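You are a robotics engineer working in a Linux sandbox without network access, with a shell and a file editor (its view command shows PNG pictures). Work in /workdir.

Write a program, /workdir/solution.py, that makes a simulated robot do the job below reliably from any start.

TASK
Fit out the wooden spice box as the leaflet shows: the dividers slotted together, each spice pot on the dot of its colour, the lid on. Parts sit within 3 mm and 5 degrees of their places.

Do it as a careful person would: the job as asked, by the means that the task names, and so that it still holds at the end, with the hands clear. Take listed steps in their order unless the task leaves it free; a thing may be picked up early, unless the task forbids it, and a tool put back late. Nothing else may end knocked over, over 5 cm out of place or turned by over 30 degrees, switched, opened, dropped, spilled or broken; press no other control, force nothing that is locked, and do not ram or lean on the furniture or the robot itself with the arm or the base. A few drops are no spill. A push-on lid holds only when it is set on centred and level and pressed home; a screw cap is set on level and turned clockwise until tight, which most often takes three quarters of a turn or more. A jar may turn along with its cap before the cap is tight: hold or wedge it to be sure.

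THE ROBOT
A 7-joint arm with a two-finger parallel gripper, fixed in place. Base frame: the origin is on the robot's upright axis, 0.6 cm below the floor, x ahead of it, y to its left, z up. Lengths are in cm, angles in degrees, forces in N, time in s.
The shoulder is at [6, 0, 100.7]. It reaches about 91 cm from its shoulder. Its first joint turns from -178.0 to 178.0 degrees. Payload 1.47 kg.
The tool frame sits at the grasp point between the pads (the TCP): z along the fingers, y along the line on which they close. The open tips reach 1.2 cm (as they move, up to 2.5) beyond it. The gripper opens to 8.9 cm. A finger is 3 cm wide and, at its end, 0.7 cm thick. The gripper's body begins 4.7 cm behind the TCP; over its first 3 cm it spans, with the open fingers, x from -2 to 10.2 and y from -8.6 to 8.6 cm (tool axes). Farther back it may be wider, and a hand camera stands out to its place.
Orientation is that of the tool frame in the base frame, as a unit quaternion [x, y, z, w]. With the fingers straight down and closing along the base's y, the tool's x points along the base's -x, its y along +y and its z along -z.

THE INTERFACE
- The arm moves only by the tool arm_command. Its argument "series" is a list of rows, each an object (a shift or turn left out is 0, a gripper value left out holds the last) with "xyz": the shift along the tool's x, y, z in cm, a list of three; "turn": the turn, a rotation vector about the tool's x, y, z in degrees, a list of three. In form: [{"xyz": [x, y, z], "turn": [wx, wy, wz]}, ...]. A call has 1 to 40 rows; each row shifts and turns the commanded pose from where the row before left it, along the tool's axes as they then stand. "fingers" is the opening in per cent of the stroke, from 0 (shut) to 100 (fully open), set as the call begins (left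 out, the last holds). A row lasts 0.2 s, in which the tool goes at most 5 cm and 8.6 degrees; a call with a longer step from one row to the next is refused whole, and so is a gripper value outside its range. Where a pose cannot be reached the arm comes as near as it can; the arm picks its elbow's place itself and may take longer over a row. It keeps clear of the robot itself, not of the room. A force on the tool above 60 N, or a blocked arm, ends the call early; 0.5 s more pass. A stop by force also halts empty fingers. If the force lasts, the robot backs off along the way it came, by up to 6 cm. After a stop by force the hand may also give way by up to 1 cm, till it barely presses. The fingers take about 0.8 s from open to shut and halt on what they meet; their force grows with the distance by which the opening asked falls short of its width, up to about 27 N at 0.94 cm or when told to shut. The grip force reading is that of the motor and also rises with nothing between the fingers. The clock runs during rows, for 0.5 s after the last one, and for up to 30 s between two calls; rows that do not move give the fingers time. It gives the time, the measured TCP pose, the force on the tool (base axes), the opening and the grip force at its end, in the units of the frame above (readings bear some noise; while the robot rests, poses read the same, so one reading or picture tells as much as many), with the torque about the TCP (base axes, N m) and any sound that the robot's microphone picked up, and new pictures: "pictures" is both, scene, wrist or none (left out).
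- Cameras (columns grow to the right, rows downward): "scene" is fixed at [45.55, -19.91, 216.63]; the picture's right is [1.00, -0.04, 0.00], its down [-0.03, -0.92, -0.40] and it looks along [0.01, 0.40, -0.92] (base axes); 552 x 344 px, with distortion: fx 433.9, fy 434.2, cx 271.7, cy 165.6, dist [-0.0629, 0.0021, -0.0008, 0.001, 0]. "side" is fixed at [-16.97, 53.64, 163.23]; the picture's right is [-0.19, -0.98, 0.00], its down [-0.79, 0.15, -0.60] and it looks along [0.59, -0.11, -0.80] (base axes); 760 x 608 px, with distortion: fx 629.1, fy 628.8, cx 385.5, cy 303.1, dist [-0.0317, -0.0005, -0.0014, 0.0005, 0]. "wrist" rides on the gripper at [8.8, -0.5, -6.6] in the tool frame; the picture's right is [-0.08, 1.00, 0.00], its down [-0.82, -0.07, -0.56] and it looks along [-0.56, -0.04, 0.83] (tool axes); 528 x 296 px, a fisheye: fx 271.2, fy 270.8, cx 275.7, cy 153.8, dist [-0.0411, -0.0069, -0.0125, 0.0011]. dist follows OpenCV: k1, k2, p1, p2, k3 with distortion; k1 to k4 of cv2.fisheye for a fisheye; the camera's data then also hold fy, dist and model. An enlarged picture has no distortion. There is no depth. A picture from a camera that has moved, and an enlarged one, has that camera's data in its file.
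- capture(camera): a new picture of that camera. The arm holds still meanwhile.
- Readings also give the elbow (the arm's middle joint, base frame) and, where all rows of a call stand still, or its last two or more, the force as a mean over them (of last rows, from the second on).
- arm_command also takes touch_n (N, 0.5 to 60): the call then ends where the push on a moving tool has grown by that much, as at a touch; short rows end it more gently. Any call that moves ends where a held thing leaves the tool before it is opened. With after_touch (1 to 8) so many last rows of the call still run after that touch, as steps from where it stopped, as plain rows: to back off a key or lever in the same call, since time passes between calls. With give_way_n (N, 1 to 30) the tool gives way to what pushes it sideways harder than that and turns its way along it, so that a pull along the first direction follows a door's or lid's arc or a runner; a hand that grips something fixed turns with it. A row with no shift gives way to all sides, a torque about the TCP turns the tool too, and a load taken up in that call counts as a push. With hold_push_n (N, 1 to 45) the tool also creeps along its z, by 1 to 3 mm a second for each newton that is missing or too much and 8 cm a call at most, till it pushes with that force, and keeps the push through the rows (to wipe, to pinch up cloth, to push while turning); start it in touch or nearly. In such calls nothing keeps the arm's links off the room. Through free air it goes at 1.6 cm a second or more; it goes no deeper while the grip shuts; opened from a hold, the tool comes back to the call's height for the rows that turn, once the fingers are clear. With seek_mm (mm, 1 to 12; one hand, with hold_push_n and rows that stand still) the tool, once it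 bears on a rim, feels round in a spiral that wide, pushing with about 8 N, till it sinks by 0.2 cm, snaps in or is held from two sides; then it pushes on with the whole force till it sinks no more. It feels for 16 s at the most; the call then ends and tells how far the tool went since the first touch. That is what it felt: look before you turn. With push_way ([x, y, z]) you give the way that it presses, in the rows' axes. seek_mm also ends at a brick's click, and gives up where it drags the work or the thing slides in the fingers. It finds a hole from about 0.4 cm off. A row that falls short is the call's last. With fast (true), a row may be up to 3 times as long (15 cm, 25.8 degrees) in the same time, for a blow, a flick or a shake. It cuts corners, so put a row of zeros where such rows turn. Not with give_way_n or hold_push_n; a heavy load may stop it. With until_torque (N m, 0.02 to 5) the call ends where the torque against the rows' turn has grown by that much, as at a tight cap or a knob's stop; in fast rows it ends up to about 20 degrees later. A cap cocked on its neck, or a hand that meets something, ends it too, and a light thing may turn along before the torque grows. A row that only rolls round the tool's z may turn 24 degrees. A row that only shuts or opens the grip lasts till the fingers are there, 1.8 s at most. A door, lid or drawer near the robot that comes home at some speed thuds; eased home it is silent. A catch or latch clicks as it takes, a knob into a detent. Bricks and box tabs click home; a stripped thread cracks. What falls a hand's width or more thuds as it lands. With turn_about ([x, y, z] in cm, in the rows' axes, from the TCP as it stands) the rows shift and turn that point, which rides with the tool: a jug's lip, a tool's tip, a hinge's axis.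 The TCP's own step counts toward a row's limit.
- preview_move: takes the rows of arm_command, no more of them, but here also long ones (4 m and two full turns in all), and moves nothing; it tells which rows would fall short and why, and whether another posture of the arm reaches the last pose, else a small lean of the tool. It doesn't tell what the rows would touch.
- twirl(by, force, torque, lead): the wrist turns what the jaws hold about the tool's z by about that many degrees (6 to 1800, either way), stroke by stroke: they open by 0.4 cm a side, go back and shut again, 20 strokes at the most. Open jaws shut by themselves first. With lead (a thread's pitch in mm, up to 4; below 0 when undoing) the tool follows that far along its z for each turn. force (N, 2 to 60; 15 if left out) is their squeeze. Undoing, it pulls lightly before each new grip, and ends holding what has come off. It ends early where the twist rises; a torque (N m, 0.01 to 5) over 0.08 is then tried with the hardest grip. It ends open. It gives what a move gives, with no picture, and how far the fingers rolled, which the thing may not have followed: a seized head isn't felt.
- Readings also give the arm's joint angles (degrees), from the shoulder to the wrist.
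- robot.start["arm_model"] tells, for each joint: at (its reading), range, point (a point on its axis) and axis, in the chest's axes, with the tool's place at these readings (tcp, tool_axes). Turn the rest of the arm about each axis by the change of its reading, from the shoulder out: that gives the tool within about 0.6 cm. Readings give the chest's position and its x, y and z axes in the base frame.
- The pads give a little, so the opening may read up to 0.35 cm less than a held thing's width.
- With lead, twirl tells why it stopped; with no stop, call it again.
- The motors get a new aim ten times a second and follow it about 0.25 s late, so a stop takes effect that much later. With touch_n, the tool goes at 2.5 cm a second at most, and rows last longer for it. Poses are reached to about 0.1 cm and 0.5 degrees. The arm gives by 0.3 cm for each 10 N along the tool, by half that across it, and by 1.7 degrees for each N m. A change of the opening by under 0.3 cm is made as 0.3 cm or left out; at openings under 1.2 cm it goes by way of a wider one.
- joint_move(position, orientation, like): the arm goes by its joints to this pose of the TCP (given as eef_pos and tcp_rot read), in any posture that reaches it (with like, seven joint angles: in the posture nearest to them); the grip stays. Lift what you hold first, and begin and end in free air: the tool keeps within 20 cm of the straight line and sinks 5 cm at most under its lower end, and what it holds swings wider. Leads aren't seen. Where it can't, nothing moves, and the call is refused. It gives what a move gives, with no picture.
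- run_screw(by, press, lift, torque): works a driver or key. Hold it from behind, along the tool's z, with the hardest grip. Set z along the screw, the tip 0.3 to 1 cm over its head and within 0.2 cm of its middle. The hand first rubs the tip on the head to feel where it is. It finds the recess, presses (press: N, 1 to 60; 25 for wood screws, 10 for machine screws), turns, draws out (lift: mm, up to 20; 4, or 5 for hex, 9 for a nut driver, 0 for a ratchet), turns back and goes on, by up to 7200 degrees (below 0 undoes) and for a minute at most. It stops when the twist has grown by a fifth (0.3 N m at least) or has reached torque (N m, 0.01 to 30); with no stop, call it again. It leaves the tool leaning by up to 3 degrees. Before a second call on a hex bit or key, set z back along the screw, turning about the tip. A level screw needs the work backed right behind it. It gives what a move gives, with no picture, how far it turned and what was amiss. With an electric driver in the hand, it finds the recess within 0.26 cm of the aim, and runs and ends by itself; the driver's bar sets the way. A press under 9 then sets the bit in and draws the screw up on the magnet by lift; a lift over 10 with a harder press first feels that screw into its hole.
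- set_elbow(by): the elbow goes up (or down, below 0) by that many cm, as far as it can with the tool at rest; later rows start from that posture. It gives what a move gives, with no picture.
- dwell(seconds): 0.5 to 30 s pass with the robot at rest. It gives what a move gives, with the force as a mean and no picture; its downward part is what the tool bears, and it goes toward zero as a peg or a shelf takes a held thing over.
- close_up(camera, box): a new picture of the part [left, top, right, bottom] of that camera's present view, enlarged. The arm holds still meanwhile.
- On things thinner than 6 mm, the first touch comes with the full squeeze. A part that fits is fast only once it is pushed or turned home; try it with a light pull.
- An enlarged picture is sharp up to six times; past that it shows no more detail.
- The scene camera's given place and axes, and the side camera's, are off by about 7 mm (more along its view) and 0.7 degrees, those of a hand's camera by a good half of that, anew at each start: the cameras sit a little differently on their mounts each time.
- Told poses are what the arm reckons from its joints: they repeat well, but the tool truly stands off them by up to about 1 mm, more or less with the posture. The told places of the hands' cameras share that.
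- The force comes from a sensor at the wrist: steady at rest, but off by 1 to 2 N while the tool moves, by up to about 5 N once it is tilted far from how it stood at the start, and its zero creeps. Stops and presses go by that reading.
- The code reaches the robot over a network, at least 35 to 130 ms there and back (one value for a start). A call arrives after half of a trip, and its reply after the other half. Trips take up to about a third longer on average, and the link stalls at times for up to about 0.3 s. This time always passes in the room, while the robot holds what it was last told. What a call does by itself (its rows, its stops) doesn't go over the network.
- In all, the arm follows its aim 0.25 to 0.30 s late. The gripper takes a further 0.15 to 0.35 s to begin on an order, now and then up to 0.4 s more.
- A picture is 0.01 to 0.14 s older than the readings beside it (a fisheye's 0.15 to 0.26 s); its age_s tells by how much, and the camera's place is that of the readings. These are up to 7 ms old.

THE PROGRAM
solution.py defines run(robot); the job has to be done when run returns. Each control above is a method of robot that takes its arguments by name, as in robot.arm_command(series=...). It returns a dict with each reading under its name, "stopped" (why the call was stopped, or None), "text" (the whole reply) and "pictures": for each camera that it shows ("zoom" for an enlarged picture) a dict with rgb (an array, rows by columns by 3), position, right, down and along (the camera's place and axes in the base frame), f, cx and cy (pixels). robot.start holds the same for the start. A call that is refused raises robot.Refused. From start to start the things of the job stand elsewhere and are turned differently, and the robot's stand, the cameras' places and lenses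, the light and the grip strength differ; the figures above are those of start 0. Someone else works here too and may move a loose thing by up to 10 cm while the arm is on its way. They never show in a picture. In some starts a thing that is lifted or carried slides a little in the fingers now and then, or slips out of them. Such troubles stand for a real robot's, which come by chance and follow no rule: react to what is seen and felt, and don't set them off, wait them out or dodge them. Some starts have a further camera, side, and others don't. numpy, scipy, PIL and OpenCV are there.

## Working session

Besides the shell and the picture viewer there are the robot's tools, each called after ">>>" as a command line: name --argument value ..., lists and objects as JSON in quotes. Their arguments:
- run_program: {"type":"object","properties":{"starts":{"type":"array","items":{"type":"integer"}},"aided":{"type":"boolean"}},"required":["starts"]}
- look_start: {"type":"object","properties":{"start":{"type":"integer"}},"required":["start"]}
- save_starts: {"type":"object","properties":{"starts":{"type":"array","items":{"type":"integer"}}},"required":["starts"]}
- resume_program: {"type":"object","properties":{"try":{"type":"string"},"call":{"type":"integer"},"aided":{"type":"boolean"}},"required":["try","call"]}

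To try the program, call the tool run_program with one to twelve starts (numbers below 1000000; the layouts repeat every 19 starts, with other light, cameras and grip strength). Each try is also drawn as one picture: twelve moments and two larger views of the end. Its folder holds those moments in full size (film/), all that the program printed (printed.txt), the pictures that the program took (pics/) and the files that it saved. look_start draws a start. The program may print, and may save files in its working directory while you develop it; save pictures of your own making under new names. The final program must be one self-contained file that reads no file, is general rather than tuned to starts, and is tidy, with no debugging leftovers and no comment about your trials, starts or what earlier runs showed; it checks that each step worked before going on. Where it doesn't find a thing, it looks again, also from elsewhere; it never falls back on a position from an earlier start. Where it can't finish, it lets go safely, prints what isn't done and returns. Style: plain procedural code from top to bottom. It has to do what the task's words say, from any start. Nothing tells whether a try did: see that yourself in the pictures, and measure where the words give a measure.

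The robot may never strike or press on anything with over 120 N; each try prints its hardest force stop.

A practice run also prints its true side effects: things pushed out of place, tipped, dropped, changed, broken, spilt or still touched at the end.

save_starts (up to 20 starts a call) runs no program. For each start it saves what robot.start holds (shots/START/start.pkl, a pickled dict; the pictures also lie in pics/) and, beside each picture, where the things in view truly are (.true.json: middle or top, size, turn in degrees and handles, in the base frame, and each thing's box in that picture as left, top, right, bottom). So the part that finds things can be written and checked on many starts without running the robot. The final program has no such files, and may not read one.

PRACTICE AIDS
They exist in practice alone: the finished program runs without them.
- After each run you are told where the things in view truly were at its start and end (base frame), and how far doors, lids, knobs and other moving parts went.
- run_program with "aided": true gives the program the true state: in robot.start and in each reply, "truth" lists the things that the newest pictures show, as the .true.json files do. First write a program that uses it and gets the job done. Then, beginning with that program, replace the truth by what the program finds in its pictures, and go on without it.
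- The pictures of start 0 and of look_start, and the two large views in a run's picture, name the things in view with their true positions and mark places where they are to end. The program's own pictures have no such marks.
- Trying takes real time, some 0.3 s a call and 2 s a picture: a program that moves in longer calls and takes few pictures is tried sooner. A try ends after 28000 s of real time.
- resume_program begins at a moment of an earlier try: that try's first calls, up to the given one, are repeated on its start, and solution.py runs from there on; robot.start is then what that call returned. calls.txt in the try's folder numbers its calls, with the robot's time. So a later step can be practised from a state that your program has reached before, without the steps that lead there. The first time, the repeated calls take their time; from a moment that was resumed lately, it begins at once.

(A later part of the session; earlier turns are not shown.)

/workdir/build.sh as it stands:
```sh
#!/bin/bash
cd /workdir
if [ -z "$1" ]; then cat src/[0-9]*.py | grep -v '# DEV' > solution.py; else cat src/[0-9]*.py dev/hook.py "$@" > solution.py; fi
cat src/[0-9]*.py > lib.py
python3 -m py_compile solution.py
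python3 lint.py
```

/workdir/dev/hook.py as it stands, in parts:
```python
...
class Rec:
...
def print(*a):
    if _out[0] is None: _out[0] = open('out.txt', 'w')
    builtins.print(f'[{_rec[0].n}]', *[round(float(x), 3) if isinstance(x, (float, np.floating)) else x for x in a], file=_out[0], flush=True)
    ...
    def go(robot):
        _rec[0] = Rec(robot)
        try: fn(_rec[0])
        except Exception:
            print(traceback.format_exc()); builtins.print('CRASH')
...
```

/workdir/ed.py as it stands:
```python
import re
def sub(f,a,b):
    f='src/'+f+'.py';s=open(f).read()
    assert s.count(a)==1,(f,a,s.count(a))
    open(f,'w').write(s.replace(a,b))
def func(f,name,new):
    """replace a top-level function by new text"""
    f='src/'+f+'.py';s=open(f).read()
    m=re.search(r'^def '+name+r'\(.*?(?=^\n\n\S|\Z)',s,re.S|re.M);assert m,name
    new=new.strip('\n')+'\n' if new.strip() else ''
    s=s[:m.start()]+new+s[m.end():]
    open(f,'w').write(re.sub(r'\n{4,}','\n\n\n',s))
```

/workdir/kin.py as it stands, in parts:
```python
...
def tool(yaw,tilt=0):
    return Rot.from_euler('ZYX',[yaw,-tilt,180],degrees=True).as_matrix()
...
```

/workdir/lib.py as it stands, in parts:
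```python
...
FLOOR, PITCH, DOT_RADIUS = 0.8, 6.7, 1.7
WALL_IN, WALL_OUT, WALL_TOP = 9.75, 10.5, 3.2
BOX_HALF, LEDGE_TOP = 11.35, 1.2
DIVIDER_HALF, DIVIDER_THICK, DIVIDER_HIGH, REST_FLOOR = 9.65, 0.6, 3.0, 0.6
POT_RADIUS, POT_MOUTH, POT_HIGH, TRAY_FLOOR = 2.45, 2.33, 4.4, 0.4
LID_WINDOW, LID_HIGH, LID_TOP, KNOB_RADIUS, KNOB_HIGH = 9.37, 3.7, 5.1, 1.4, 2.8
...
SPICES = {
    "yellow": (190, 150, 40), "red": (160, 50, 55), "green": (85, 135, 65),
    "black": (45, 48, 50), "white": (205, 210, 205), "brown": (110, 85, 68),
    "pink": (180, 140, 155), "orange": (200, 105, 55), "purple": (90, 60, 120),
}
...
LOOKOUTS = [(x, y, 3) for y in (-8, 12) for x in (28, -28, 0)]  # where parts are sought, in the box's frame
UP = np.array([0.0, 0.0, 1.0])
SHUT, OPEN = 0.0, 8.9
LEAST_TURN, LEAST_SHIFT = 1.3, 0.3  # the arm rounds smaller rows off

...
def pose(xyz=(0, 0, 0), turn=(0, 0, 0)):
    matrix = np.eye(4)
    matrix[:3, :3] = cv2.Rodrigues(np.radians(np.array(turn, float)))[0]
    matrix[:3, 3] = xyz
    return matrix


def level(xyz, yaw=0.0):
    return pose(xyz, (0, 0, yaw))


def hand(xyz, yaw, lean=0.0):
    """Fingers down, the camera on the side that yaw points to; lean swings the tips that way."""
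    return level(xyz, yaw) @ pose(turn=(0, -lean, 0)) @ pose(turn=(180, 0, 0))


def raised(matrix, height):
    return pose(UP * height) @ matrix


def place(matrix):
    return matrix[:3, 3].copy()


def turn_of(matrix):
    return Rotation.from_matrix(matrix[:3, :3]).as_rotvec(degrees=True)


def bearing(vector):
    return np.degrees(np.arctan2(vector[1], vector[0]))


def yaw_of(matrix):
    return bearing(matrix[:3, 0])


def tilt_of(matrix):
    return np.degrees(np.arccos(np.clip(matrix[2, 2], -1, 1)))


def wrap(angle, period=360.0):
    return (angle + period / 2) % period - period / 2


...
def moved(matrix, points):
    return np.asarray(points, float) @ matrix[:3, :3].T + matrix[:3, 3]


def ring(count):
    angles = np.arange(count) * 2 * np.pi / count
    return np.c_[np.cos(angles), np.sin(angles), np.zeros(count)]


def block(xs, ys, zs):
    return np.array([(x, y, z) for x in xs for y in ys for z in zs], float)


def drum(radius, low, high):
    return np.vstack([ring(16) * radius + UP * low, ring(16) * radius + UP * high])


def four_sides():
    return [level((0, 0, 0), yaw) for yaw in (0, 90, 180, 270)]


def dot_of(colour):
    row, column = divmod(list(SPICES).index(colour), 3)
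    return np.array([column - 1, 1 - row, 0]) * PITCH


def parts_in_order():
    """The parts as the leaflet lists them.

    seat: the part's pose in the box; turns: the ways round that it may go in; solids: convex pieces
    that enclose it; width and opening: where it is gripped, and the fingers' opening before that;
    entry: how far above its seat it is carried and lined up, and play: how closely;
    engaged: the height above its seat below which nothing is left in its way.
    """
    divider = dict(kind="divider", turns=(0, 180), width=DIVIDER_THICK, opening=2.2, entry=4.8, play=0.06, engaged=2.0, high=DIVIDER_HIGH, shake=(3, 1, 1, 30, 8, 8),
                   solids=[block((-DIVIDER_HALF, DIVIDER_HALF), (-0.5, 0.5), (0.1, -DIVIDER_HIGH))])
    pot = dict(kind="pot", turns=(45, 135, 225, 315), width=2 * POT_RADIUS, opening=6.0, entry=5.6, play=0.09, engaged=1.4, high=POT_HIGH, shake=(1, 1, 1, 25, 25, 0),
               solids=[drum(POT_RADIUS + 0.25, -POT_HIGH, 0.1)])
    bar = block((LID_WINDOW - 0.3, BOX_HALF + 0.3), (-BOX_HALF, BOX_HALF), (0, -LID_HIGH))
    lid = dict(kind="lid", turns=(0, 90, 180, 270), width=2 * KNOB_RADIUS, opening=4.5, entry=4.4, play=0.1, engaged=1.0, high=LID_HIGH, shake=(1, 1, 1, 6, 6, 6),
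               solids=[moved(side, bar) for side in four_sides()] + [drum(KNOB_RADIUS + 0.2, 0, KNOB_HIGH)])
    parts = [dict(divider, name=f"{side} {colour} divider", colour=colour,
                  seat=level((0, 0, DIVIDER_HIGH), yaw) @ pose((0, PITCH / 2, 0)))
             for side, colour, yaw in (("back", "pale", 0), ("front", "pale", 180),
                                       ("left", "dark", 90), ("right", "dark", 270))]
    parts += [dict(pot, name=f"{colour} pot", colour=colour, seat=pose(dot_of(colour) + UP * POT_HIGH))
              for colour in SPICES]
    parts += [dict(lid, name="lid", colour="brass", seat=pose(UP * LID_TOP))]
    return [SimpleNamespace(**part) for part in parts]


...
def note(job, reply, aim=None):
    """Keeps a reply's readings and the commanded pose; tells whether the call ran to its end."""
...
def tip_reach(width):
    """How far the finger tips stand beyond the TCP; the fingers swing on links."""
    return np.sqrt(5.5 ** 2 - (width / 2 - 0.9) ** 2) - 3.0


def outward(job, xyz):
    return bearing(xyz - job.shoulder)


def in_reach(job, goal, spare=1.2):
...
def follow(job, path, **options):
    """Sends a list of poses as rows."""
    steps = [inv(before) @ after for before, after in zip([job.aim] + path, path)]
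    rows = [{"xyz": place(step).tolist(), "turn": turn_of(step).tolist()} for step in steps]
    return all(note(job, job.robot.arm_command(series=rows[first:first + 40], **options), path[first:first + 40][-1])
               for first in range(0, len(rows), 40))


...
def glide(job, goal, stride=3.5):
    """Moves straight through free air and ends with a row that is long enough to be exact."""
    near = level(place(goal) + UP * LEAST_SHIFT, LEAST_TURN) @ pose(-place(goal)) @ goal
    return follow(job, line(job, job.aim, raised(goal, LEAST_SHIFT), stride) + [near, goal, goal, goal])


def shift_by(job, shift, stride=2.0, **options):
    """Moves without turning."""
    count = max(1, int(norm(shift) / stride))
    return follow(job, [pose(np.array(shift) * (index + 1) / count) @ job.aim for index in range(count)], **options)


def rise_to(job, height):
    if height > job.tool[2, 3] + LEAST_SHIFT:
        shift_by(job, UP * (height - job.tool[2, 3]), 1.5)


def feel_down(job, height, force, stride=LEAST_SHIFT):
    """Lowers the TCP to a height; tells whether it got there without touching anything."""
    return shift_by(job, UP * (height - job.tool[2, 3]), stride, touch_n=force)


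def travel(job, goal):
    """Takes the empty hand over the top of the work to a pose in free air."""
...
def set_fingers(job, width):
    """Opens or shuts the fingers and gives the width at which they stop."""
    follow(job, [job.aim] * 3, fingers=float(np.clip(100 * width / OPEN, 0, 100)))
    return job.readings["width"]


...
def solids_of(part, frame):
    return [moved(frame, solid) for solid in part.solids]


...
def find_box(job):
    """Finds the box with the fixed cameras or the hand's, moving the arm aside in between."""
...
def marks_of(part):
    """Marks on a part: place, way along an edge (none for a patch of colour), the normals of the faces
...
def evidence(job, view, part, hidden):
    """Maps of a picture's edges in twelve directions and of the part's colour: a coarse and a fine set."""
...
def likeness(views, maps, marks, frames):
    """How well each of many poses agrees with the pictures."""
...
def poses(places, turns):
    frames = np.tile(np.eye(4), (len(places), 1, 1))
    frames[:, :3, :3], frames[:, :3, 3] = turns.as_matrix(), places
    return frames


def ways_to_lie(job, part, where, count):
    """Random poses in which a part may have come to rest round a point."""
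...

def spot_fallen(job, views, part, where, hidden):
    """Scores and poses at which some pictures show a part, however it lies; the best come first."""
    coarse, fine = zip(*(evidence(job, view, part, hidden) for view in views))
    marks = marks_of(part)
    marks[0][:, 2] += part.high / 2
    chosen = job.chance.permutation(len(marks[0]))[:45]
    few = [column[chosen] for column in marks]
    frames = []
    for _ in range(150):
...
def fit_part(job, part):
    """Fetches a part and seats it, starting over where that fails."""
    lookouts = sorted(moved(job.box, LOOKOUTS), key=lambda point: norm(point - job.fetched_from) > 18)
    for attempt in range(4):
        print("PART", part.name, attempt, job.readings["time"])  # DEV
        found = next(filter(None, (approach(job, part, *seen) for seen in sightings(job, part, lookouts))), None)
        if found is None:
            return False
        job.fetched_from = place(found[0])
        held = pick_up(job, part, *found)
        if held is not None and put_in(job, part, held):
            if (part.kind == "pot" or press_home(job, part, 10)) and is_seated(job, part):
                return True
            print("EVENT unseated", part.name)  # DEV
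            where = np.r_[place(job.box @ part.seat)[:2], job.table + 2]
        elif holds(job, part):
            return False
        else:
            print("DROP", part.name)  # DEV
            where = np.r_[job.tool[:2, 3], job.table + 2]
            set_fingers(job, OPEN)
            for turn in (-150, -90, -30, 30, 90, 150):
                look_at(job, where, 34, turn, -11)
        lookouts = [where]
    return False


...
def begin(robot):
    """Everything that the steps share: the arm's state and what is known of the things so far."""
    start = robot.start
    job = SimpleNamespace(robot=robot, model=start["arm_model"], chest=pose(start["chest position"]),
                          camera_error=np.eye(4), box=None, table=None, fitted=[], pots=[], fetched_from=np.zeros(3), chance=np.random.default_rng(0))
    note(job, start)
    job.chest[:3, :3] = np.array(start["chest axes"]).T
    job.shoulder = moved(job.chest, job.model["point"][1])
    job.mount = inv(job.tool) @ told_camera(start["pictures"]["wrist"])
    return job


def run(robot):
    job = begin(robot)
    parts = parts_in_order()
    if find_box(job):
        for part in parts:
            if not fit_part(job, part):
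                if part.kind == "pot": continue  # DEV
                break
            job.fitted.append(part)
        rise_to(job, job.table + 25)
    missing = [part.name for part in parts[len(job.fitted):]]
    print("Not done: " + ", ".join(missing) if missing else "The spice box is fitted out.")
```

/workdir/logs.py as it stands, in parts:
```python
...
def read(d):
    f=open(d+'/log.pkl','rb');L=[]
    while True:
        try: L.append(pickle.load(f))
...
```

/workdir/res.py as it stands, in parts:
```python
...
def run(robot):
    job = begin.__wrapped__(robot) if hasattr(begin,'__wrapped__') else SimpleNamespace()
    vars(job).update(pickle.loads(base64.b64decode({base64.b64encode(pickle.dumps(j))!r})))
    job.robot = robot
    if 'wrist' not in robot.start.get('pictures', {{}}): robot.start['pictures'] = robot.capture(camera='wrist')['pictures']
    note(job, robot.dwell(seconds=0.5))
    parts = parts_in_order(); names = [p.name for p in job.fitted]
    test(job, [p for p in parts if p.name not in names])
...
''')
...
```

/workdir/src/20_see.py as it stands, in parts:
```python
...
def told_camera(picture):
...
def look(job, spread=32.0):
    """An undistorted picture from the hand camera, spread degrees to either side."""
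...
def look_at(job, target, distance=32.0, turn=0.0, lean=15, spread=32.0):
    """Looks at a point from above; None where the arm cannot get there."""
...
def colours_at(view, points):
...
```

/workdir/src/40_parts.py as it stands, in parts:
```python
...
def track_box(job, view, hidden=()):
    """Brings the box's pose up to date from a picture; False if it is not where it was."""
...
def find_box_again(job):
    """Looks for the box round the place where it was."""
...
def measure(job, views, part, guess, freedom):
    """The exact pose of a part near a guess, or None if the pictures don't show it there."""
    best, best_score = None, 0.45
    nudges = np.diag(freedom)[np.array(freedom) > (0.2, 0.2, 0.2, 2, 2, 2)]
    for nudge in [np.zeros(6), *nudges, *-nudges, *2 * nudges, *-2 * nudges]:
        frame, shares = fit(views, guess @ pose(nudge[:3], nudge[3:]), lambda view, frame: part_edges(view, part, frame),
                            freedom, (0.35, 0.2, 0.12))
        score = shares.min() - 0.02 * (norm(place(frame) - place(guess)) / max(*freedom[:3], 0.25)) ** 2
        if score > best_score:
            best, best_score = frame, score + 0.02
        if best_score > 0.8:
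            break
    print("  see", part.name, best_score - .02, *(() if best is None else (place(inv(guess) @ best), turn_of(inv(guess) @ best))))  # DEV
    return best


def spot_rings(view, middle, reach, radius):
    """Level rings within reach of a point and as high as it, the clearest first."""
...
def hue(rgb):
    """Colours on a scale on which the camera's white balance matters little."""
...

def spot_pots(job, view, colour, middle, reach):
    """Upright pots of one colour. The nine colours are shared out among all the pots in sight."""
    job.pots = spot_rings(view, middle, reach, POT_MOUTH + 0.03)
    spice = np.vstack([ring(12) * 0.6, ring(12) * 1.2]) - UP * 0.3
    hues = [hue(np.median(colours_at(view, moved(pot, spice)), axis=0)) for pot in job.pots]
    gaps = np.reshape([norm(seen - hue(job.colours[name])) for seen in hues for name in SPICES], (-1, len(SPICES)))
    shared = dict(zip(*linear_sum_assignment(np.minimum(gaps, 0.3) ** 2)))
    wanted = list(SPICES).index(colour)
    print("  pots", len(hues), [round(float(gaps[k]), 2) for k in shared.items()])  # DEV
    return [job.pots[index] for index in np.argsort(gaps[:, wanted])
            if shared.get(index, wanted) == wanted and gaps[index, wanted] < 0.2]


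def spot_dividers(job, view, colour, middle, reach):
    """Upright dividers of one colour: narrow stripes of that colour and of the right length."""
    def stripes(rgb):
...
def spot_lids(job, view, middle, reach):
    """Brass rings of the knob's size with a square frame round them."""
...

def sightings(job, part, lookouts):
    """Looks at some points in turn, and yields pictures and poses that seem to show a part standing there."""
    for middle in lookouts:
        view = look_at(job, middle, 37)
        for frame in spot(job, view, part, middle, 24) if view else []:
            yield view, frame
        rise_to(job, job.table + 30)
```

View /workdir/pics/m.png

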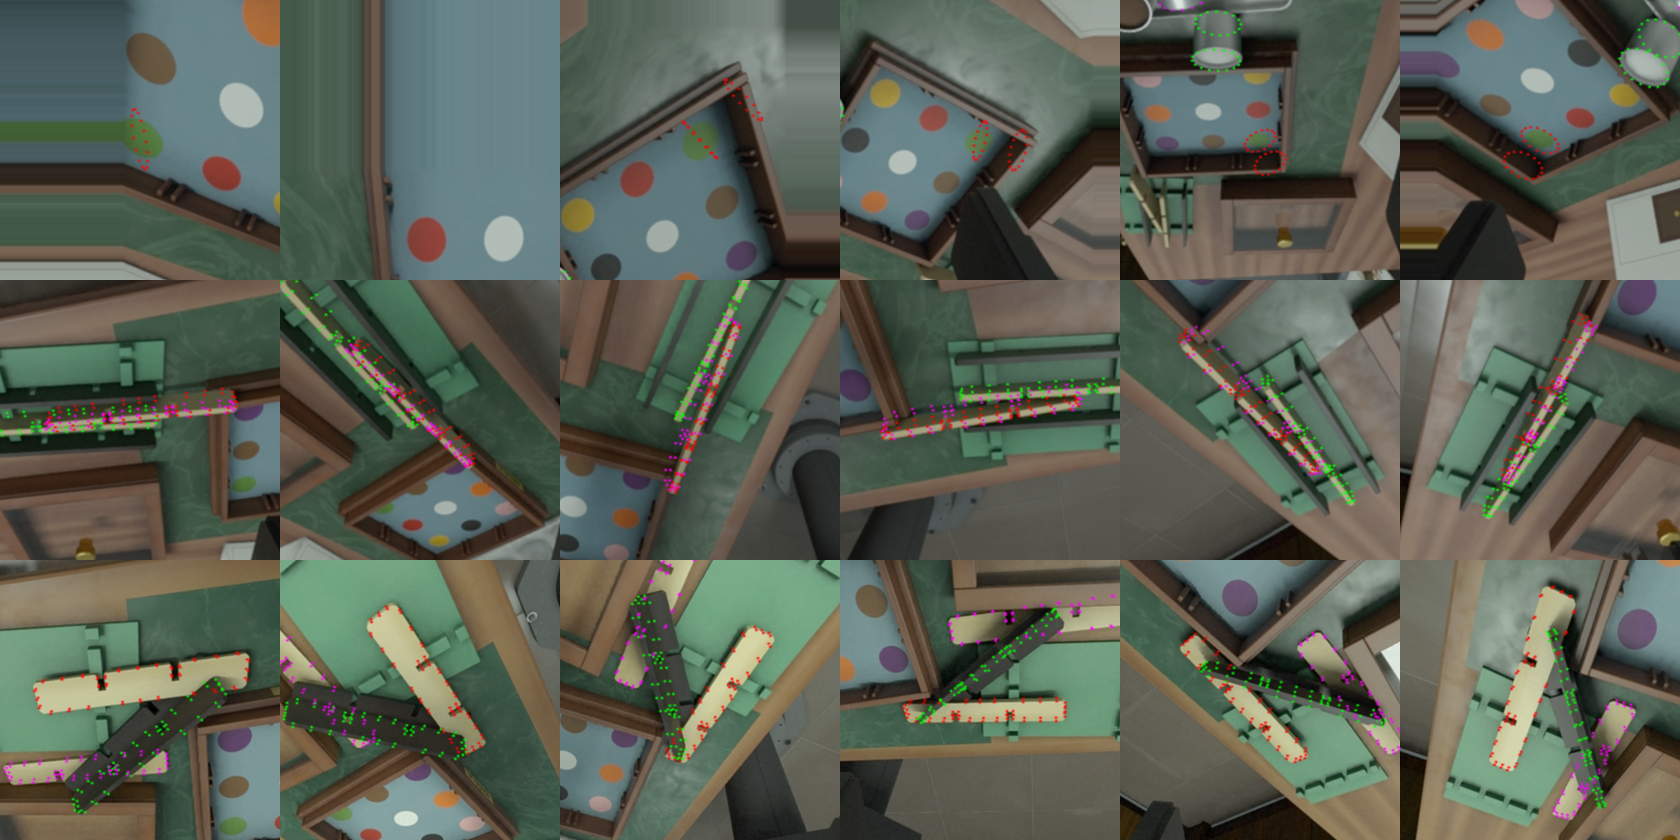

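```bash
cd /workdir && python3 - <<'E'
from ed import *
func('45_fallen','spot_fallen','''
def shaken(job, views, maps, marks, part, frame, size):
    """Improves a pose by trying small changes, and the part turned over; gives the score and the pose."""
    for _ in range(3):
        shakes = job.chance.normal(0, size, (100, 6)) * (job.chance.random((100, 6)) < 0.5) * part.shake
        shakes[:2] = 0
        shakes[1, 3] = 0 if part.kind == "lid" else 180
        batch = frame @ poses(shakes[:, :3], Rotation.from_rotvec(shakes[:, 3:], degrees=True))
        scores = likeness(views, maps, marks, batch)
        frame = batch[scores.argmax()]
    return scores.max(), frame


def spot_fallen(job, views, part, where):
    """Scores and poses at which some pictures show a part, however it lies; the best come first."""
    hidden = [moved(job.box, dot_of(colour) + drum(DOT_RADIUS + 0.2, 0, 0)) for colour in SPICES]
    hidden += [moved(pot, drum(POT_RADIUS + 0.25, -0.4, 0)) for pot in job.pots]
    coarse, fine = zip(*(evidence(job, view, part, hidden if part.kind == "pot" else []) for view in views))
    marks = marks_of(part)
    marks[0][:, 2] += part.high / 2
    chosen = job.chance.permutation(len(marks[0]))[:45]
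    frames = []
    for _ in range(250):
        batch = ways_to_lie(job, part, where, 2000)
        batch = batch[np.argsort(-likeness(views, coarse, [column[chosen] for column in marks], batch))[:100]]
        frames += list(batch[np.argsort(-likeness(views, coarse, marks, batch))[:2]])
    for size, maps, count in ((0.5, coarse, 120), (0.3, coarse, 60), (0.2, fine, 30), (0.1, fine, 15), (0.05, fine, 8)):
        found = [shaken(job, views, maps, marks, part, frame, size) for frame in frames]
        scores, frames = [], []
        for score, frame in sorted(found, key=lambda entry: -entry[0]):
            known = any(norm((frame - other)[:3, 2:] * (2, 1)) < 0.7 for other in frames)
            if len(frames) < count and not known and not is_fitted(job, part, frame @ pose(UP * part.high / 2)):
                scores.append(score)
                frames.append(frame)
    patches = [column[~marks[1].any(axis=1)] for column in marks]
    print("  fallen", [(round(float(score), 1), round(float(likeness(views, fine, patches, frame[None])[0]), 1), round(tilt_of(frame))) for score, frame in zip(scores, frames)])  # DEV
    return [(score, frame @ pose(UP * part.high / 2)) for score, frame in zip(scores, frames)
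            if part.kind == "pot" or likeness(views, fine, patches, frame[None])[0] > 0.8]
''')
func('40_parts','spot','''
def is_fitted(job, part, frame):
    """Whether a pose is that of a like part which is in its seat already."""
    stretch = (6, 1, 1) if part.kind == "divider" else 1
    return any(norm(place(inv(job.box @ other.seat) @ frame) / stretch) < 1.5 and tilt_of(frame) < 30
               for other in job.fitted if other.kind == part.kind)


def spot(job, view, part, middle, reach=24):
    """Where a picture seems to show a part standing within reach of a point."""
    floor = np.r_[middle[:2], job.table]
    if part.kind == "pot":
        frames = spot_pots(job, view, part.colour, floor + UP * (TRAY_FLOOR + POT_HIGH), reach)
    elif part.kind == "lid":
        frames = spot_lids(job, view, floor + UP * LID_HIGH, reach)
    else:
        frames = spot_dividers(job, view, part.colour, floor + UP * (REST_FLOOR + DIVIDER_HIGH), reach)
    return [frame for frame in frames if not is_fitted(job, part, frame)]
''')
func('40_parts','spot_pots','''
def spot_pots(job, view, colour, middle, reach):
    """Upright pots of one colour. The nine colours are shared out among the pots in sight; the others are noted."""
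    pots = spot_rings(view, middle, reach, POT_MOUTH + 0.03)
    spice = np.vstack([ring(12) * 0.6, ring(12) * 1.2]) - UP * 0.3
    hues = [hue(np.median(colours_at(view, moved(pot, spice)), axis=0)) for pot in pots]
    gaps = np.reshape([norm(seen - hue(job.colours[name])) for seen in hues for name in SPICES], (-1, len(SPICES)))
    shared = dict(zip(*linear_sum_assignment(np.minimum(gaps, 0.3) ** 2)))
    wanted = list(SPICES).index(colour)
    print("  pots", len(hues), [round(float(gaps[k]), 2) for k in shared.items()])  # DEV
    picked = [index for index in np.argsort(gaps[:, wanted])
              if shared.get(index, wanted) == wanted and gaps[index, wanted] < 0.2]
    job.pots = [pot for index, pot in enumerate(pots) if index not in picked]
    return [pots[index] for index in picked]
''')
func('40_parts','sightings','')
s=open('src/40_parts.py').read().rstrip('\n')+'\n';open('src/40_parts.py','w').write(s)
E
cat > src/50_handle.py <<'E'


# ---------------------------------------------------------------- taking a part

def prism_of(part, frame):
    """A standing part as an obstacle: the pose of its top, its half sizes and the radius of its corners."""
    return frame, {"divider": (DIVIDER_HALF, DIVIDER_THICK / 2, 0), "pot": (0, 0, POT_RADIUS),
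                   "lid": (BOX_HALF, BOX_HALF, 0)}[part.kind]


def obstacles_known(job):
    prisms = [prism_of(part, job.box @ part.seat) for part in job.fitted]
    prisms += [(pot, (0, 0, POT_RADIUS)) for pot in job.pots]
    for side, (outer, top) in product(four_sides(), ((WALL_OUT, WALL_TOP), (BOX_HALF, LEDGE_TOP))):
        prisms.append((job.box @ side @ pose(((WALL_IN + outer) / 2, 0, top)), ((outer - WALL_IN) / 2, outer, 0)))
    return prisms


def room_at(points, prisms):
    """The least gap, up to 1 cm, between some points and some obstacles."""
    gaps = [1.0]
    for frame, sizes in prisms:
        local = (points - frame[:3, 3]) @ frame[:3, :3]
        beyond = np.abs(local[:, :2]) - sizes[:2]
        aside = norm(np.maximum(beyond, 0), axis=1) + np.minimum(beyond.max(axis=1), 0) - sizes[2]
        gaps.append(np.maximum(aside, local[:, 2]).min())
    return min(gaps)


def room_for_hand(job, goal, opening, prisms):
    """The least gap between the hand at a pose and the table or some obstacles."""
    fingers = [(x, sign * (opening / 2 + out), tip_reach(opening) - back)
               for x in (-1.5, -0.5, 0.5, 1.5) for sign in (-1, 1) for back, out in FINGER_OUTLINE]
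    body = moved(goal, np.vstack([block((-2, 2), np.linspace(-7, 7, 6), [-4.7]), block((6, 10.2), (-3, 0, 3), [-4.7]),
                                  block([-4.5], (-3, 0, 3), (-9, -13, -17))]))
    return min(room_at(np.vstack([moved(goal, fingers), body]), prisms), body[:, 2].min() - job.table - 1.6)


def grip_pose(part, frame, yaw, lean):
    """Where the hand holds a part to seat it: the finger tips stay above the dividers and walls of the box."""
    facing = frame @ level((0, 0, 0), yaw - yaw_of(frame))
    if part.kind == "pot":
        return facing @ hand((0, 0, -1.05), 0, lean) @ pose((0, 0, -tip_reach(part.width) - 0.02 * lean))
    if part.kind == "lid":
        return facing @ hand((0, 0, KNOB_HIGH - 0.7), 0, lean) @ pose((0, 0, -1.3))
    return facing @ hand((1.0, 0, -0.8), 0, lean) @ pose((0, 0, -1.4))


def in_hand(part, frame, grip):
    """A part's pose in the hand. A pot is round, so its frame is turned to face the camera."""
    held = inv(grip) @ frame
    if part.kind == "pot":
        held = held @ level((0, 0, 0), bearing(held[0, :2]))
    held[1, 3] -= moved(held, -UP * part.high / 2)[1]
    return held


def seats_for(job, part, held, spare):
    """The ways round that a held part can be seated within the arm's reach."""
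    seats = [part.seat @ level((0, 0, 0), turn) for turn in part.turns]
    return [seat for seat in seats
            if all(in_reach(job, raised(job.box @ seat @ inv(held), up), spare) for up in (0, part.entry))]


def choose_grip(job, part, frame):
    """The hand's best pose on a standing part, or None if it is out of reach."""
    heading, prisms = outward(job, place(frame)), obstacles_known(job)
    yaws = [yaw_of(frame), yaw_of(frame) + 180] if part.kind == "divider" else heading + np.arange(-130, 131, 10)
    choices = []
    for yaw, spare in product(yaws, (1.2, 0.4)):
        for lean in range(21 if part.kind == "lid" else 0, 66, 3):
            grip = grip_pose(part, frame, yaw, lean)
            if (all(in_reach(job, raised(grip, up), spare) for up in (0, 7))
                    and seats_for(job, part, in_hand(part, frame, grip), spare)):
                cost = abs(wrap(yaw - heading)) + 6 * lean - 200 * spare
                if part.kind == "pot":
                    towards_box = abs(wrap(yaw - bearing(place(job.box) - place(frame))))
                    cost += 1.5 * towards_box - 500 * room_for_hand(job, grip, part.opening + 0.4, prisms)
                choices.append((cost, yaw, lean))
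                break
    return grip_pose(part, frame, *min(choices)[1:]) if choices else None


def approach(job, part, view, frame):
    """Brings the open fingers over a part, looking again on the way; gives the part's pose and the grip, or None."""
    turning = 0 if part.kind == "pot" else 2
    frame = measure(job, [view], part, frame, (0.3, 0.3, 0, 0, 0, turning))
    grip = None if frame is None else choose_grip(job, part, frame)
    if grip is None:
        return None
    set_fingers(job, part.opening)
    for height in (next(up for up in (14, 12, 10, 7) if in_reach(job, raised(grip, up), 0.4)), HOVER):
        if not travel(job, raised(grip, height)):
            return None
        seen = measure(job, [view, look(job)], part, frame, (0.2, 0.2, 0.25, 0, 0, turning))
        if seen is None:
            return None
        frame, grip = seen, seen @ inv(frame) @ grip
    return frame, grip


def holds(job):
    return job.holding is not None and abs(job.readings["width"] - job.holding) < 0.35


def way_out(grip):
    """The steepest way up that leads along the pads."""
    way = UP - grip[:3, 1] * grip[2, 1]
    return way / norm(way)


def let_go(job, opening=None):
    set_fingers(job, opening or job.holding + 0.7)
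    job.holding = None
    shift_by(job, way_out(job.tool) * HOVER, 0.8)


def lift(job, part, held):
    """Lifts a gripped part to the height at which it is carried; gives its pose in the hand, or None."""
    if holds(job):
        shift_by(job, UP * 2, 0.5)
        lowest = np.vstack(solids_of(part, job.tool @ held))[:, 2].min()
        rise_to(job, job.tool[2, 3] + (job.box @ part.seat)[2, 3] - part.high + part.entry - lowest)
    return held if holds(job) else None


def pick_up(job, part, frame, grip, width):
    """Takes a part from under the open fingers; gives its pose in the hand, or None."""
    opening, way = job.readings["width"], way_out(grip)
    job.left_at = place(frame)
    if glide(job, pose(way * HOVER) @ grip):
        shift_by(job, -way * HOVER, LEAST_SHIFT, touch_n=3.5)
    print("  reach", norm(place(job.tool) - place(grip)))  # DEV
    if norm(place(job.tool) - place(grip)) < 0.7:
        set_fingers(job, SHUT)
        job.holding = width
        print("  grip", job.readings["width"], place(in_hand(part, frame, job.tool)), 180 - tilt_of(grip), job.readings["force"])  # DEV
    held = lift(job, part, in_hand(part, frame, job.tool))
    if held is None:
        print("EVENT missed", part.name)  # DEV
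        let_go(job, opening)
    return held


def take_standing(job, part, middle):
    """Looks for a part that stands near a point and takes it; gives whether it was there, and its pose in the hand."""
    view = look_at(job, middle, 37)
    for frame in spot(job, view, part, middle) if view else []:
        found = approach(job, part, view, frame)
        if found:
            job.sources[part.kind].append(place(frame))
            return True, pick_up(job, part, *found, part.width)
    rise_to(job, job.table + 30)
    return False, None


# ---------------------------------------------------------------- seating a part

def choose_seat(job, part, held):
    """Of the ways round that a part may sit, the one that suits the arm best."""
    def cost(seat):
        goal = job.box @ seat @ inv(held)
        return abs(wrap(yaw_of(goal) - yaw_of(job.tool))) + abs(wrap(yaw_of(goal) - outward(job, place(goal))))

    return min(seats_for(job, part, held, 1.0) or seats_for(job, part, held, 0) or [part.seat], key=cost)


def look_in_hand(job, part, held, freedom):
    """Measures a held part and the box in one picture; gives the pose in the hand and whether the box was there."""
    view = look(job, 45 if part.kind == "lid" else 32)
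    frame = measure(job, [view], part, view.tool @ held, freedom)
    if frame is None:
        print("EVENT unseen in hand")  # DEV
        frame = view.tool @ held
    return inv(view.tool) @ frame, track_box(job, view, solids_of(part, frame))


def line_up(job, part, seat, held):
    """Steers a held part over its seat by eye; gives its pose in the hand, or None if it or the box is gone."""
    freedom = {"divider": (0, 0.1, 0, 0, 0, 0.5), "pot": (0.4, 0.1, 0.3, 0, 0, 0), "lid": (0.3, 0.3, 0.2, 1, 1, 2)}
    if part.kind == "divider":  # its end shows clearly against the floor, but not against the wall
        if not glide(job, raised(job.box @ seat, part.entry + 0.3) @ inv(held) @ pose((-4, 0, 0)), 2.5):
            return None
        held, _ = look_in_hand(job, part, held, (0.5, 0.1, 0, 0, 0, 0.5))
    for attempt in range(8):
        if not glide(job, raised(job.box @ seat, part.entry) @ inv(held), 2.5) or not holds(job):
            return None
        held, box_seen = look_in_hand(job, part, held, freedom[part.kind])
        off = np.vstack(solids_of(part, job.tool @ held)) - np.vstack(solids_of(part, job.box @ seat))
        print("  off", norm(off[:, :2], axis=1).max(), place(inv(job.box @ seat) @ job.tool @ held), turn_of(inv(job.box @ seat) @ job.tool @ held))  # DEV
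        if not box_seen:
            if not find_box_again(job) or not travel(job, raised(job.box @ seat, part.entry) @ inv(held)):
                return None
        elif norm(off[:, :2], axis=1).max() < part.play * (1 + attempt / 4):
            return held
    return None


def rub_in(job):
    """Moves a part that has caught on an edge round in small circles, under a light push."""
    circles = [pose(radius * spoke) @ job.aim for radius in (0.2, 0.3) for spoke in ring(12)]
    follow(job, [job.aim] * 4 + circles + [job.aim] * 3, hold_push_n=3, push_way=(-job.aim[2, :3]).tolist())


def put_in(job, part, held):
    """Carries a part to its seat and lets it go there; False if it did not go in."""
    seat = choose_seat(job, part, held)
    for attempt in range(5):
        lined_up = line_up(job, part, seat, held) if holds(job) else None
        job.left_at = place(job.tool)
        if lined_up is None:
            continue
        held = lined_up
        home = (job.box @ seat @ inv(held))[2, 3]
        feel_down(job, home - 0.2, 3.5)
        print("  down", job.tool[2, 3] - home, job.readings["force"], job.readings["wrist_torque"])  # DEV
        if job.tool[2, 3] > home + part.engaged and holds(job):
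            rub_in(job)
            feel_down(job, min(home, job.tool[2, 3]) - LEAST_SHIFT, 3.5)
            print("EVENT rubbed", part.name, job.tool[2, 3] - home)  # DEV
        if job.tool[2, 3] < home + part.engaged:
            let_go(job)
            return True
        rise_to(job, home + part.entry)
    return False


def press_home(job, part):
    """Presses on the middle of a seated part with the shut fingers; tells whether it is down."""
    top = moved(job.box @ part.seat, UP * (KNOB_HIGH if part.kind == "lid" else 0))
    goal = hand(top + UP * tip_reach(SHUT), yaw_of(job.tool))
    glide(job, raised(goal, 3))
    set_fingers(job, SHUT)
    if not feel_down(job, goal[2, 3] - 0.9, 3):
        follow(job, [job.aim] * 10, hold_push_n=10)
    proud = job.tool[2, 3] - goal[2, 3]
    print("  press", proud, job.readings["force"])  # DEV
    rise_to(job, goal[2, 3] + HOVER)
    return abs(proud) < 0.4


def is_seated(job, part):
    """Looks at a part's seat and tells whether the part is there."""
    for attempt in range(2):
        view = look_at(job, place(job.box @ part.seat), 22 if part.kind == "pot" else 30, lean=20)
        if view and (part.kind == "lid" or track_box(job, view, solids_of(part, job.box @ part.seat))):
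            frame = measure(job, [view], part, job.box @ part.seat, (0.3, 0.3, 0, 0, 0, 0 if part.kind == "pot" else 2))
            if frame is None:
                return False
            part.sits = inv(job.box) @ frame
            off = place(inv(part.seat) @ part.sits)
            return (abs(off[1]) if part.kind == "divider" else norm(off)) < 0.2
        if not find_box_again(job):
            break
    return False
E
cat > src/60_recover.py <<'E'


# ---------------------------------------------------------------- righting a part that has fallen

def set_down(job, goal):
    """Carries a held part over a pose of the hand, lowers it until it touches and lets it go."""
    there = travel(job, raised(goal, 3))
    job.left_at = place(job.tool)
    if there and holds(job):
        feel_down(job, goal[2, 3] - 1, 3)
    done = holds(job) and abs(job.tool[2, 3] - goal[2, 3]) < 1.5
    print("  set down", there, job.tool[2, 3] - goal[2, 3], job.readings["joint angles"])  # DEV
    if there or not holds(job):
        let_go(job)
    return done


def lean_to_stand(held):
    """The lean of the hand at which a held pot will drop onto its base, or None."""
    lean = min(range(-20, 59, 2), key=lambda lean: max(tilt_of(hand((0, 0, 0), 0, lean) @ held), 8) + 0.1 * abs(lean))
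    return lean if tilt_of(hand((0, 0, 0), 0, lean) @ held) < 36 else None


def pot_grips(job, part, frame):
    """Ways to take a fallen pot, as cost, pose of the hand and width: round its wall, or else by its ends."""
    tilt, mouth = tilt_of(frame), bearing(frame[:3, 2])
    ways = [(turn, part.width, depth, 0.8) for depth in (2.2, 1.2, 0.3)
            for turn in (range(0, 360, 30) if abs(tilt - 90) > 75 else (0, 180))]
    if abs(tilt - 90) < 20:
        ways += [(turn, part.high, 2.2, past) for turn in (-90, 90) for past in (0.5, -0.9)]
    grips = []
    for (turn, width, depth, past), lean in product(ways, range(-25, 56, 5)):
        grip = hand(moved(frame, -UP * depth), mouth + turn, lean) @ pose((0, 0, past - tip_reach(width)))
        held = inv(grip) @ frame
        stand = lean_to_stand(held)
        left = 70 if stand is None else tilt_of(hand((0, 0, 0), 0, stand) @ held) + 0.2 * abs(stand)
        grips.append((left + 0.5 * abs(lean) - 10 * (depth + past), grip, width))
    return grips


def stand_up(job, part, held):
    """Sets a pot on the empty divider rest: on its base, or else lying with its mouth towards the robot."""
    middle = (np.min(job.sources["divider"], axis=0) + np.max(job.sources["divider"], axis=0)) / 2
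    heading = outward(job, middle)
    yaw, lean = heading + np.copysign(45, wrap(yaw_of(job.box) + 90 - heading)), lean_to_stand(held)
    if lean is None:
        lean = min(range(-20, 59, 2), key=lambda lean: abs(tilt_of(hand(middle, 0, lean) @ held) - 90) + 0.3 * abs(lean))
        if abs(lean) < 25:
            yaw = heading + 180 - bearing((hand(middle, 0, lean) @ held)[:3, 2])
    for nearer in range(5):
        goal = hand(moved(level(middle, heading), (-nearer, 0, 0)), yaw, lean) @ pose(-moved(held, -UP * part.high / 2))
        goal = raised(goal, job.table + REST_FLOOR - moved(goal @ held, drum(POT_RADIUS, -POT_HIGH, 0))[:, 2].min())
        if in_reach(job, raised(goal, 10)):
            break
    print("EVENT stand", lean, round(tilt_of(goal @ held)))  # DEV
    set_down(job, goal)


def upper_face(frame):
    """The middle of the broad face that a fallen divider shows."""
    return frame @ pose((0, 0, -DIVIDER_HIGH / 2), (np.copysign(90, -frame[2, 1]), 0, 0)) @ pose(UP * DIVIDER_THICK / 2)


def divider_grips(job, part, frame):
    """Ways to take a divider that lies flat by its long edges, as cost, pose of the hand and width."""
    grips = []
    for along, turn, lean in product((0, -5.5, 5.5, -8.4, 8.4), (0, 180), (0, -10, 10, 20, 30)):
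        grip = upper_face(frame) @ hand((along, 0, -0.85), turn, lean) @ pose((0, 0, -tip_reach(part.high)))
        grip = raised(grip, 0.02 * abs(lean))
        grips.append((2 * abs(along) + 2 * abs(lean) + 0.05 * abs(wrap(yaw_of(grip) - outward(job, place(grip)))),
                      grip, part.high))
    return grips


def scoop(job, part, held):
    """Lays a flat divider across a corner of the box, then tips up its top edge with a finger and grips that."""
    heading = outward(job, place(job.box))
    corner = min((job.box @ side @ level((0, 0, 0), 45) for side in four_sides()),
                 key=lambda corner: abs(abs(wrap(yaw_of(corner) - heading)) - 80)) @ pose((8.7, 0, WALL_TOP))
    goals = [corner @ pose(UP * DIVIDER_THICK / 2, (0, -90, 0)) @ level((0, 0, 0), turn) @ inv(held) for turn in (-90, 90)]
    if not set_down(job, max(goals, key=tilt_of)):
        return None
    opening = 3.7
    grip = min((corner @ pose(turn=(0, -45, 0)) @ hand((opening / 2 - 0.35, 0, tip_reach(opening) - 1.6), turn)
                for turn in (-90, 90)), key=lambda grip: abs(wrap(yaw_of(grip) - heading))) @ pose((1, 0, 0))
    set_fingers(job, opening)
    way = way_out(grip)
    if travel(job, pose(way * HOVER) @ grip) and shift_by(job, -way * HOVER, LEAST_SHIFT, touch_n=4):
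        shift_by(job, UP * 1.4, LEAST_SHIFT)
        set_fingers(job, SHUT)
        job.holding = part.width
    print("EVENT scoop", job.readings["width"], job.readings["joint angles"])  # DEV
    held = lift(job, part, inv(grip_pose(part, np.eye(4), 0, 0)))
    if held is None:
        let_go(job, opening)
    return held


def ranked(job, grips, prisms):
    """The grips that are in reach and leave room for the hand, the best first and no two at the same spot."""
    kept = []
    rooms = [room_for_hand(job, grip, width + 0.9, prisms) for _, grip, width in grips]
    for room, (_, grip, width) in sorted(zip(rooms, grips), key=lambda entry: entry[1][0] - 40 * min(entry[0], 0.6)):
        if (room > -0.1 and all(in_reach(job, raised(grip, up), 0.6) for up in (0, 10))
                and all(norm((grip - other)[:3, 1::2]) > 1.3 for other, _ in kept)):
            kept.append((grip, width))
    return kept


def drag_clear(job, part, frame, prisms):
    """Drags a fallen part with the finger tips to where the fingers can get at it."""
    flat = part.kind == "divider"
    top = upper_face(frame) if flat else level(moved(frame, -UP * part.high / 2) + UP * POT_RADIUS, bearing(frame[:3, 2]) + 90)
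    outline = block(np.linspace(-9.5, 9.5, 20), (-1.4, -0.7, 0, 0.7, 1.4), [0]) if flat else ring(16) * 2.2 - UP * 2
    shifts = [top[:3, :3] @ shift for shift in job.chance.permutation([(4.5, 0, 0), (-4.5, 0, 0), (0, 1.5, 0), (0, -1.5, 0)])]
    shift = max(shifts, key=lambda shift: (room_at(moved(top, outline) + shift, prisms) > 0, len(
        ranked(job, (divider_grips if flat else pot_grips)(job, part, pose(shift) @ frame), prisms)) > 0))
    heading = outward(job, place(top))
    yaw = heading + wrap(yaw_of(top) - heading, 180)
    goal = hand(place(top) + UP * tip_reach(SHUT), yaw)
    print("EVENT drag", top[:3, :3].T @ shift)  # DEV
    set_fingers(job, SHUT)
    if travel(job, raised(goal, HOVER)) and not feel_down(job, goal[2, 3] - 0.7, 3):
        follow(job, [job.aim] * 4 + [pose(shift * step / 12) @ job.aim for step in range(1, 13)], hold_push_n=3)
    shift_by(job, UP * HOVER, 0.8)


def take_fallen(job, part, middle):
    """Looks from all sides for a part that lies near a point, and takes it or leaves it better placed.

    Gives whether it was there, and its pose in the hand if it is held ready for its seat.
    """
    set_fingers(job, OPEN)
    views = [look_at(job, middle, 37)] + [look_at(job, middle, 38, turn, -11) for turn in range(-150, 151, 60)]
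    views = [view for view in views if view]
    if len(views) < 4:
        return False, None
    others = {other.colour: other for other in parts_in_order() if other.kind != "pot" or other.name == part.name}
    standing = [prism_of(other, frame) for other in others.values() for frame in spot(job, views[0], other, middle)]
    found = [frame for score, frame in spot_fallen(job, views, part, middle) if score > part.plain]
    if not found:
        return False, None
    frame = found[0]
    job.left_at = place(frame)
    print("EVENT fallen", part.name, round(tilt_of(frame)))  # DEV
    prisms = obstacles_known(job) + [prism for prism in standing if room_at(moved(frame, [-UP * part.high / 2]), [prism]) == 1]
    upright = part.kind == "lid" or part.kind == "divider" and tilt_of(frame) < 48
    if upright:
        grips = [(grip, part.width) for grip in [choose_grip(job, part, frame)] if grip is not None]
    else:
        grips = ranked(job, (pot_grips if part.kind == "pot" else divider_grips)(job, part, frame), prisms)
    for grip, width in grips[:3]:
        set_fingers(job, part.opening if upright else width + 0.9)
        if not travel(job, pose(way_out(grip) * HOVER) @ grip):
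            continue
        held = pick_up(job, part, frame, grip, width)
        if held is not None and not upright:
            return True, (stand_up if part.kind == "pot" else scoop)(job, part, held)
        if held is not None or job.shut_on:
            return True, held
    if not upright:
        drag_clear(job, part, frame, prisms)
    return True, None
E
cat > src/80_begin.py <<'E'


# ---------------------------------------------------------------- the job

def begin(robot):
    """Everything that the steps share: the arm's state and what is known of the things so far."""
    start = robot.start
    job = SimpleNamespace(robot=robot, model=start["arm_model"], chest=pose(start["chest position"]),
                          camera_error=np.eye(4), box=None, table=None, holding=None, left_at=None, fitted=[], pots=[],
                          sources={"divider": [], "pot": [], "lid": []}, chance=np.random.default_rng(0))
    note(job, start)
    job.chest[:3, :3] = np.array(start["chest axes"]).T
    job.shoulder = moved(job.chest, job.model["point"][1])
    job.mount = inv(job.tool) @ told_camera(start["pictures"]["wrist"])
    return job


def fetch(job, part):
    """Seeks a part where it was left, then all round the box; gives whether it was found, and its pose in the hand."""
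    lookouts = sorted(moved(job.box, LOOKOUTS),
                      key=lambda point: -sum(norm(point - source) < 18 for source in job.sources[part.kind]))
    plans = [(take, point) for take in (take_standing, take_fallen) for point in lookouts]
    if job.left_at is not None:
        point = np.r_[job.left_at[:2], job.table + 2]
        plans = [(take_standing, point)] * (part.kind != "divider") + [(take_fallen, point)] + plans
    for take, point in plans:
        found, held = take(job, part, point)
        if found:
            return True, held
    return False, None


def fit_part(job, part):
    """Fetches a part, seats it and checks it, starting over where a step fails."""
    for attempt in range(12):
        print("PART", part.name, attempt, job.readings["time"])  # DEV
        found, held = fetch(job, part)
        if held is not None and put_in(job, part, held):
            if (part.kind == "pot" or press_home(job, part)) and is_seated(job, part):
                job.left_at = None
                return True
            print("EVENT unseated", part.name)  # DEV
        if not found or holds(job):
            break
        job.holding = None
    return False


def run(robot):
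    job = begin(robot)
    parts = parts_in_order()
    if find_box(job):
        for part in parts:
            if not fit_part(job, part):
                break
            job.fitted.append(part)
        rise_to(job, job.table + 25)
    missing = [part.name for part in parts[len(job.fitted):]]
    print("Not done: " + ", ".join(missing) if missing else "The spice box is fitted out.")
E
python3 - <<'E'
from ed import *
sub('10_base',"LEAST_TURN, LEAST","HOVER = 4.5  # how far over a grip the hand is lined up\nFINGER_OUTLINE = ((0, 0), (0, 0.35), (0, 0.7), (1.5, 0.85), (3, 1.0), (4.2, 1.8), (6, 3.3))  # from the tip; from the pad\nLEAST_TURN, LEAST")
sub('10_base',"shake=(3, 1, 1, 30, 8, 8),","shake=(3, 1, 1, 30, 8, 8), plain=13,")
sub('10_base',"shake=(1, 1, 1, 25, 25, 0),","shake=(1, 1, 1, 25, 25, 0), plain=7,")
sub('10_base',"shake=(1, 1, 1, 6, 6, 6),","shake=(1, 1, 1, 6, 6, 6), plain=12,")
sub('50_handle','''    if norm(place(job.tool) - place(grip)) < 0.7:
''','''    job.shut_on = norm(place(job.tool) - place(grip)) < 0.7
    if job.shut_on:
''')
s=open('res.py').read()
s=s.replace("job = begin.__wrapped__(robot) if hasattr(begin,'__wrapped__') else SimpleNamespace()","job = SimpleNamespace(holding=None,left_at=None,sources={{'divider':[],'pot':[],'lid':[]}},chance=np.random.default_rng(0))")
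open('res.py','w').write(s)
E
cat > dev/x.py <<'E'
def test(job,parts):
    job.left_at=place(job.tool)
    print(fit_part(job,parts[0]))
E
python3 res.py 012_start1 89 dev/x.py
```

```text
unused ['_views', 'apart'] lines 1442
```

>>> resume_program --try "012_start1" --call 89 --aided true

```text
start 1: the program ran to its end; ended at 295 s after 58 calls; force stops 0; side effects: none; picture: runs/015_start1/film.png
truly, at the start (base frame, cm): wooden spice box middle [62.0, 21.6, 76.5], turned -37.0 degrees; pale divider middle [71.2, -7.3, 76.6], turned 127.0 degrees; dark divider middle [68.5, -9.3, 76.6], turned 127.0 degrees; pale divider middle [74.0, -5.3, 76.6], turned 127.0 degrees; dark divider middle [76.7, -3.2, 76.6], turned 127.0 degrees; yellow spice pot middle [39.4, 38.9, 77.2], turned -175.0 degrees; red spice pot middle [45.1, 33.5, 77.2], turned 61.0 degrees; green spice pot middle [46.8, 45.2, 77.2], turned 26.0 degrees; black spice pot middle [32.4, 37.4, 77.2], turned -8.0 degrees; white spice pot middle [39.8, 55.0, 77.2], turned -96.0 degrees; brown spice pot middle [33.4, 44.6, 77.2], turned 98.0 degrees; pink spice pot middle [37.2, 30.2, 77.2], turned 136.0 degrees; orange spice pot middle [50.7, 38.3, 77.2], turned -29.0 degrees; purple spice pot middle [26.1, 42.1, 77.2], turned -151.0 degrees; spice box lid middle [88.9, 9.3, 77.8], turned -40.0 degrees; white parts tray middle [39.6, 41.3, 75.2], turned -46.0 degrees
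truly, at the end (base frame, cm): wooden spice box middle [61.9, 21.5, 76.5], turned -37.0 degrees; pale divider middle [63.9, 24.2, 76.8], turned 143.0 degrees; dark divider middle [59.2, 23.6, 76.8], turned -127.0 degrees; pale divider middle [59.9, 18.8, 76.8], turned 143.0 degrees; dark divider middle [76.6, -3.3, 76.6], turned 127.0 degrees; yellow spice pot middle [39.4, 38.9, 77.2], turned -175.0 degrees; red spice pot middle [45.1, 33.5, 77.2], turned 61.0 degrees; green spice pot middle [46.8, 45.2, 77.2], turned 26.0 degrees; black spice pot middle [32.4, 37.4, 77.2], turned -8.0 degrees; white spice pot middle [39.8, 55.0, 77.2], turned -96.0 degrees; brown spice pot middle [33.4, 44.6, 77.2], turned 98.0 degrees; pink spice pot middle [37.2, 30.2, 77.2], turned 136.0 degrees; orange spice pot middle [50.7, 38.3, 77.2], turned -29.0 degrees; purple spice pot middle [26.1, 42.1, 77.2], turned -151.0 degrees; spice box lid middle [88.9, 9.3, 77.8], turned -40.0 degrees; white parts tray middle [39.6, 41.3, 75.2], turned -46.0 degrees
```

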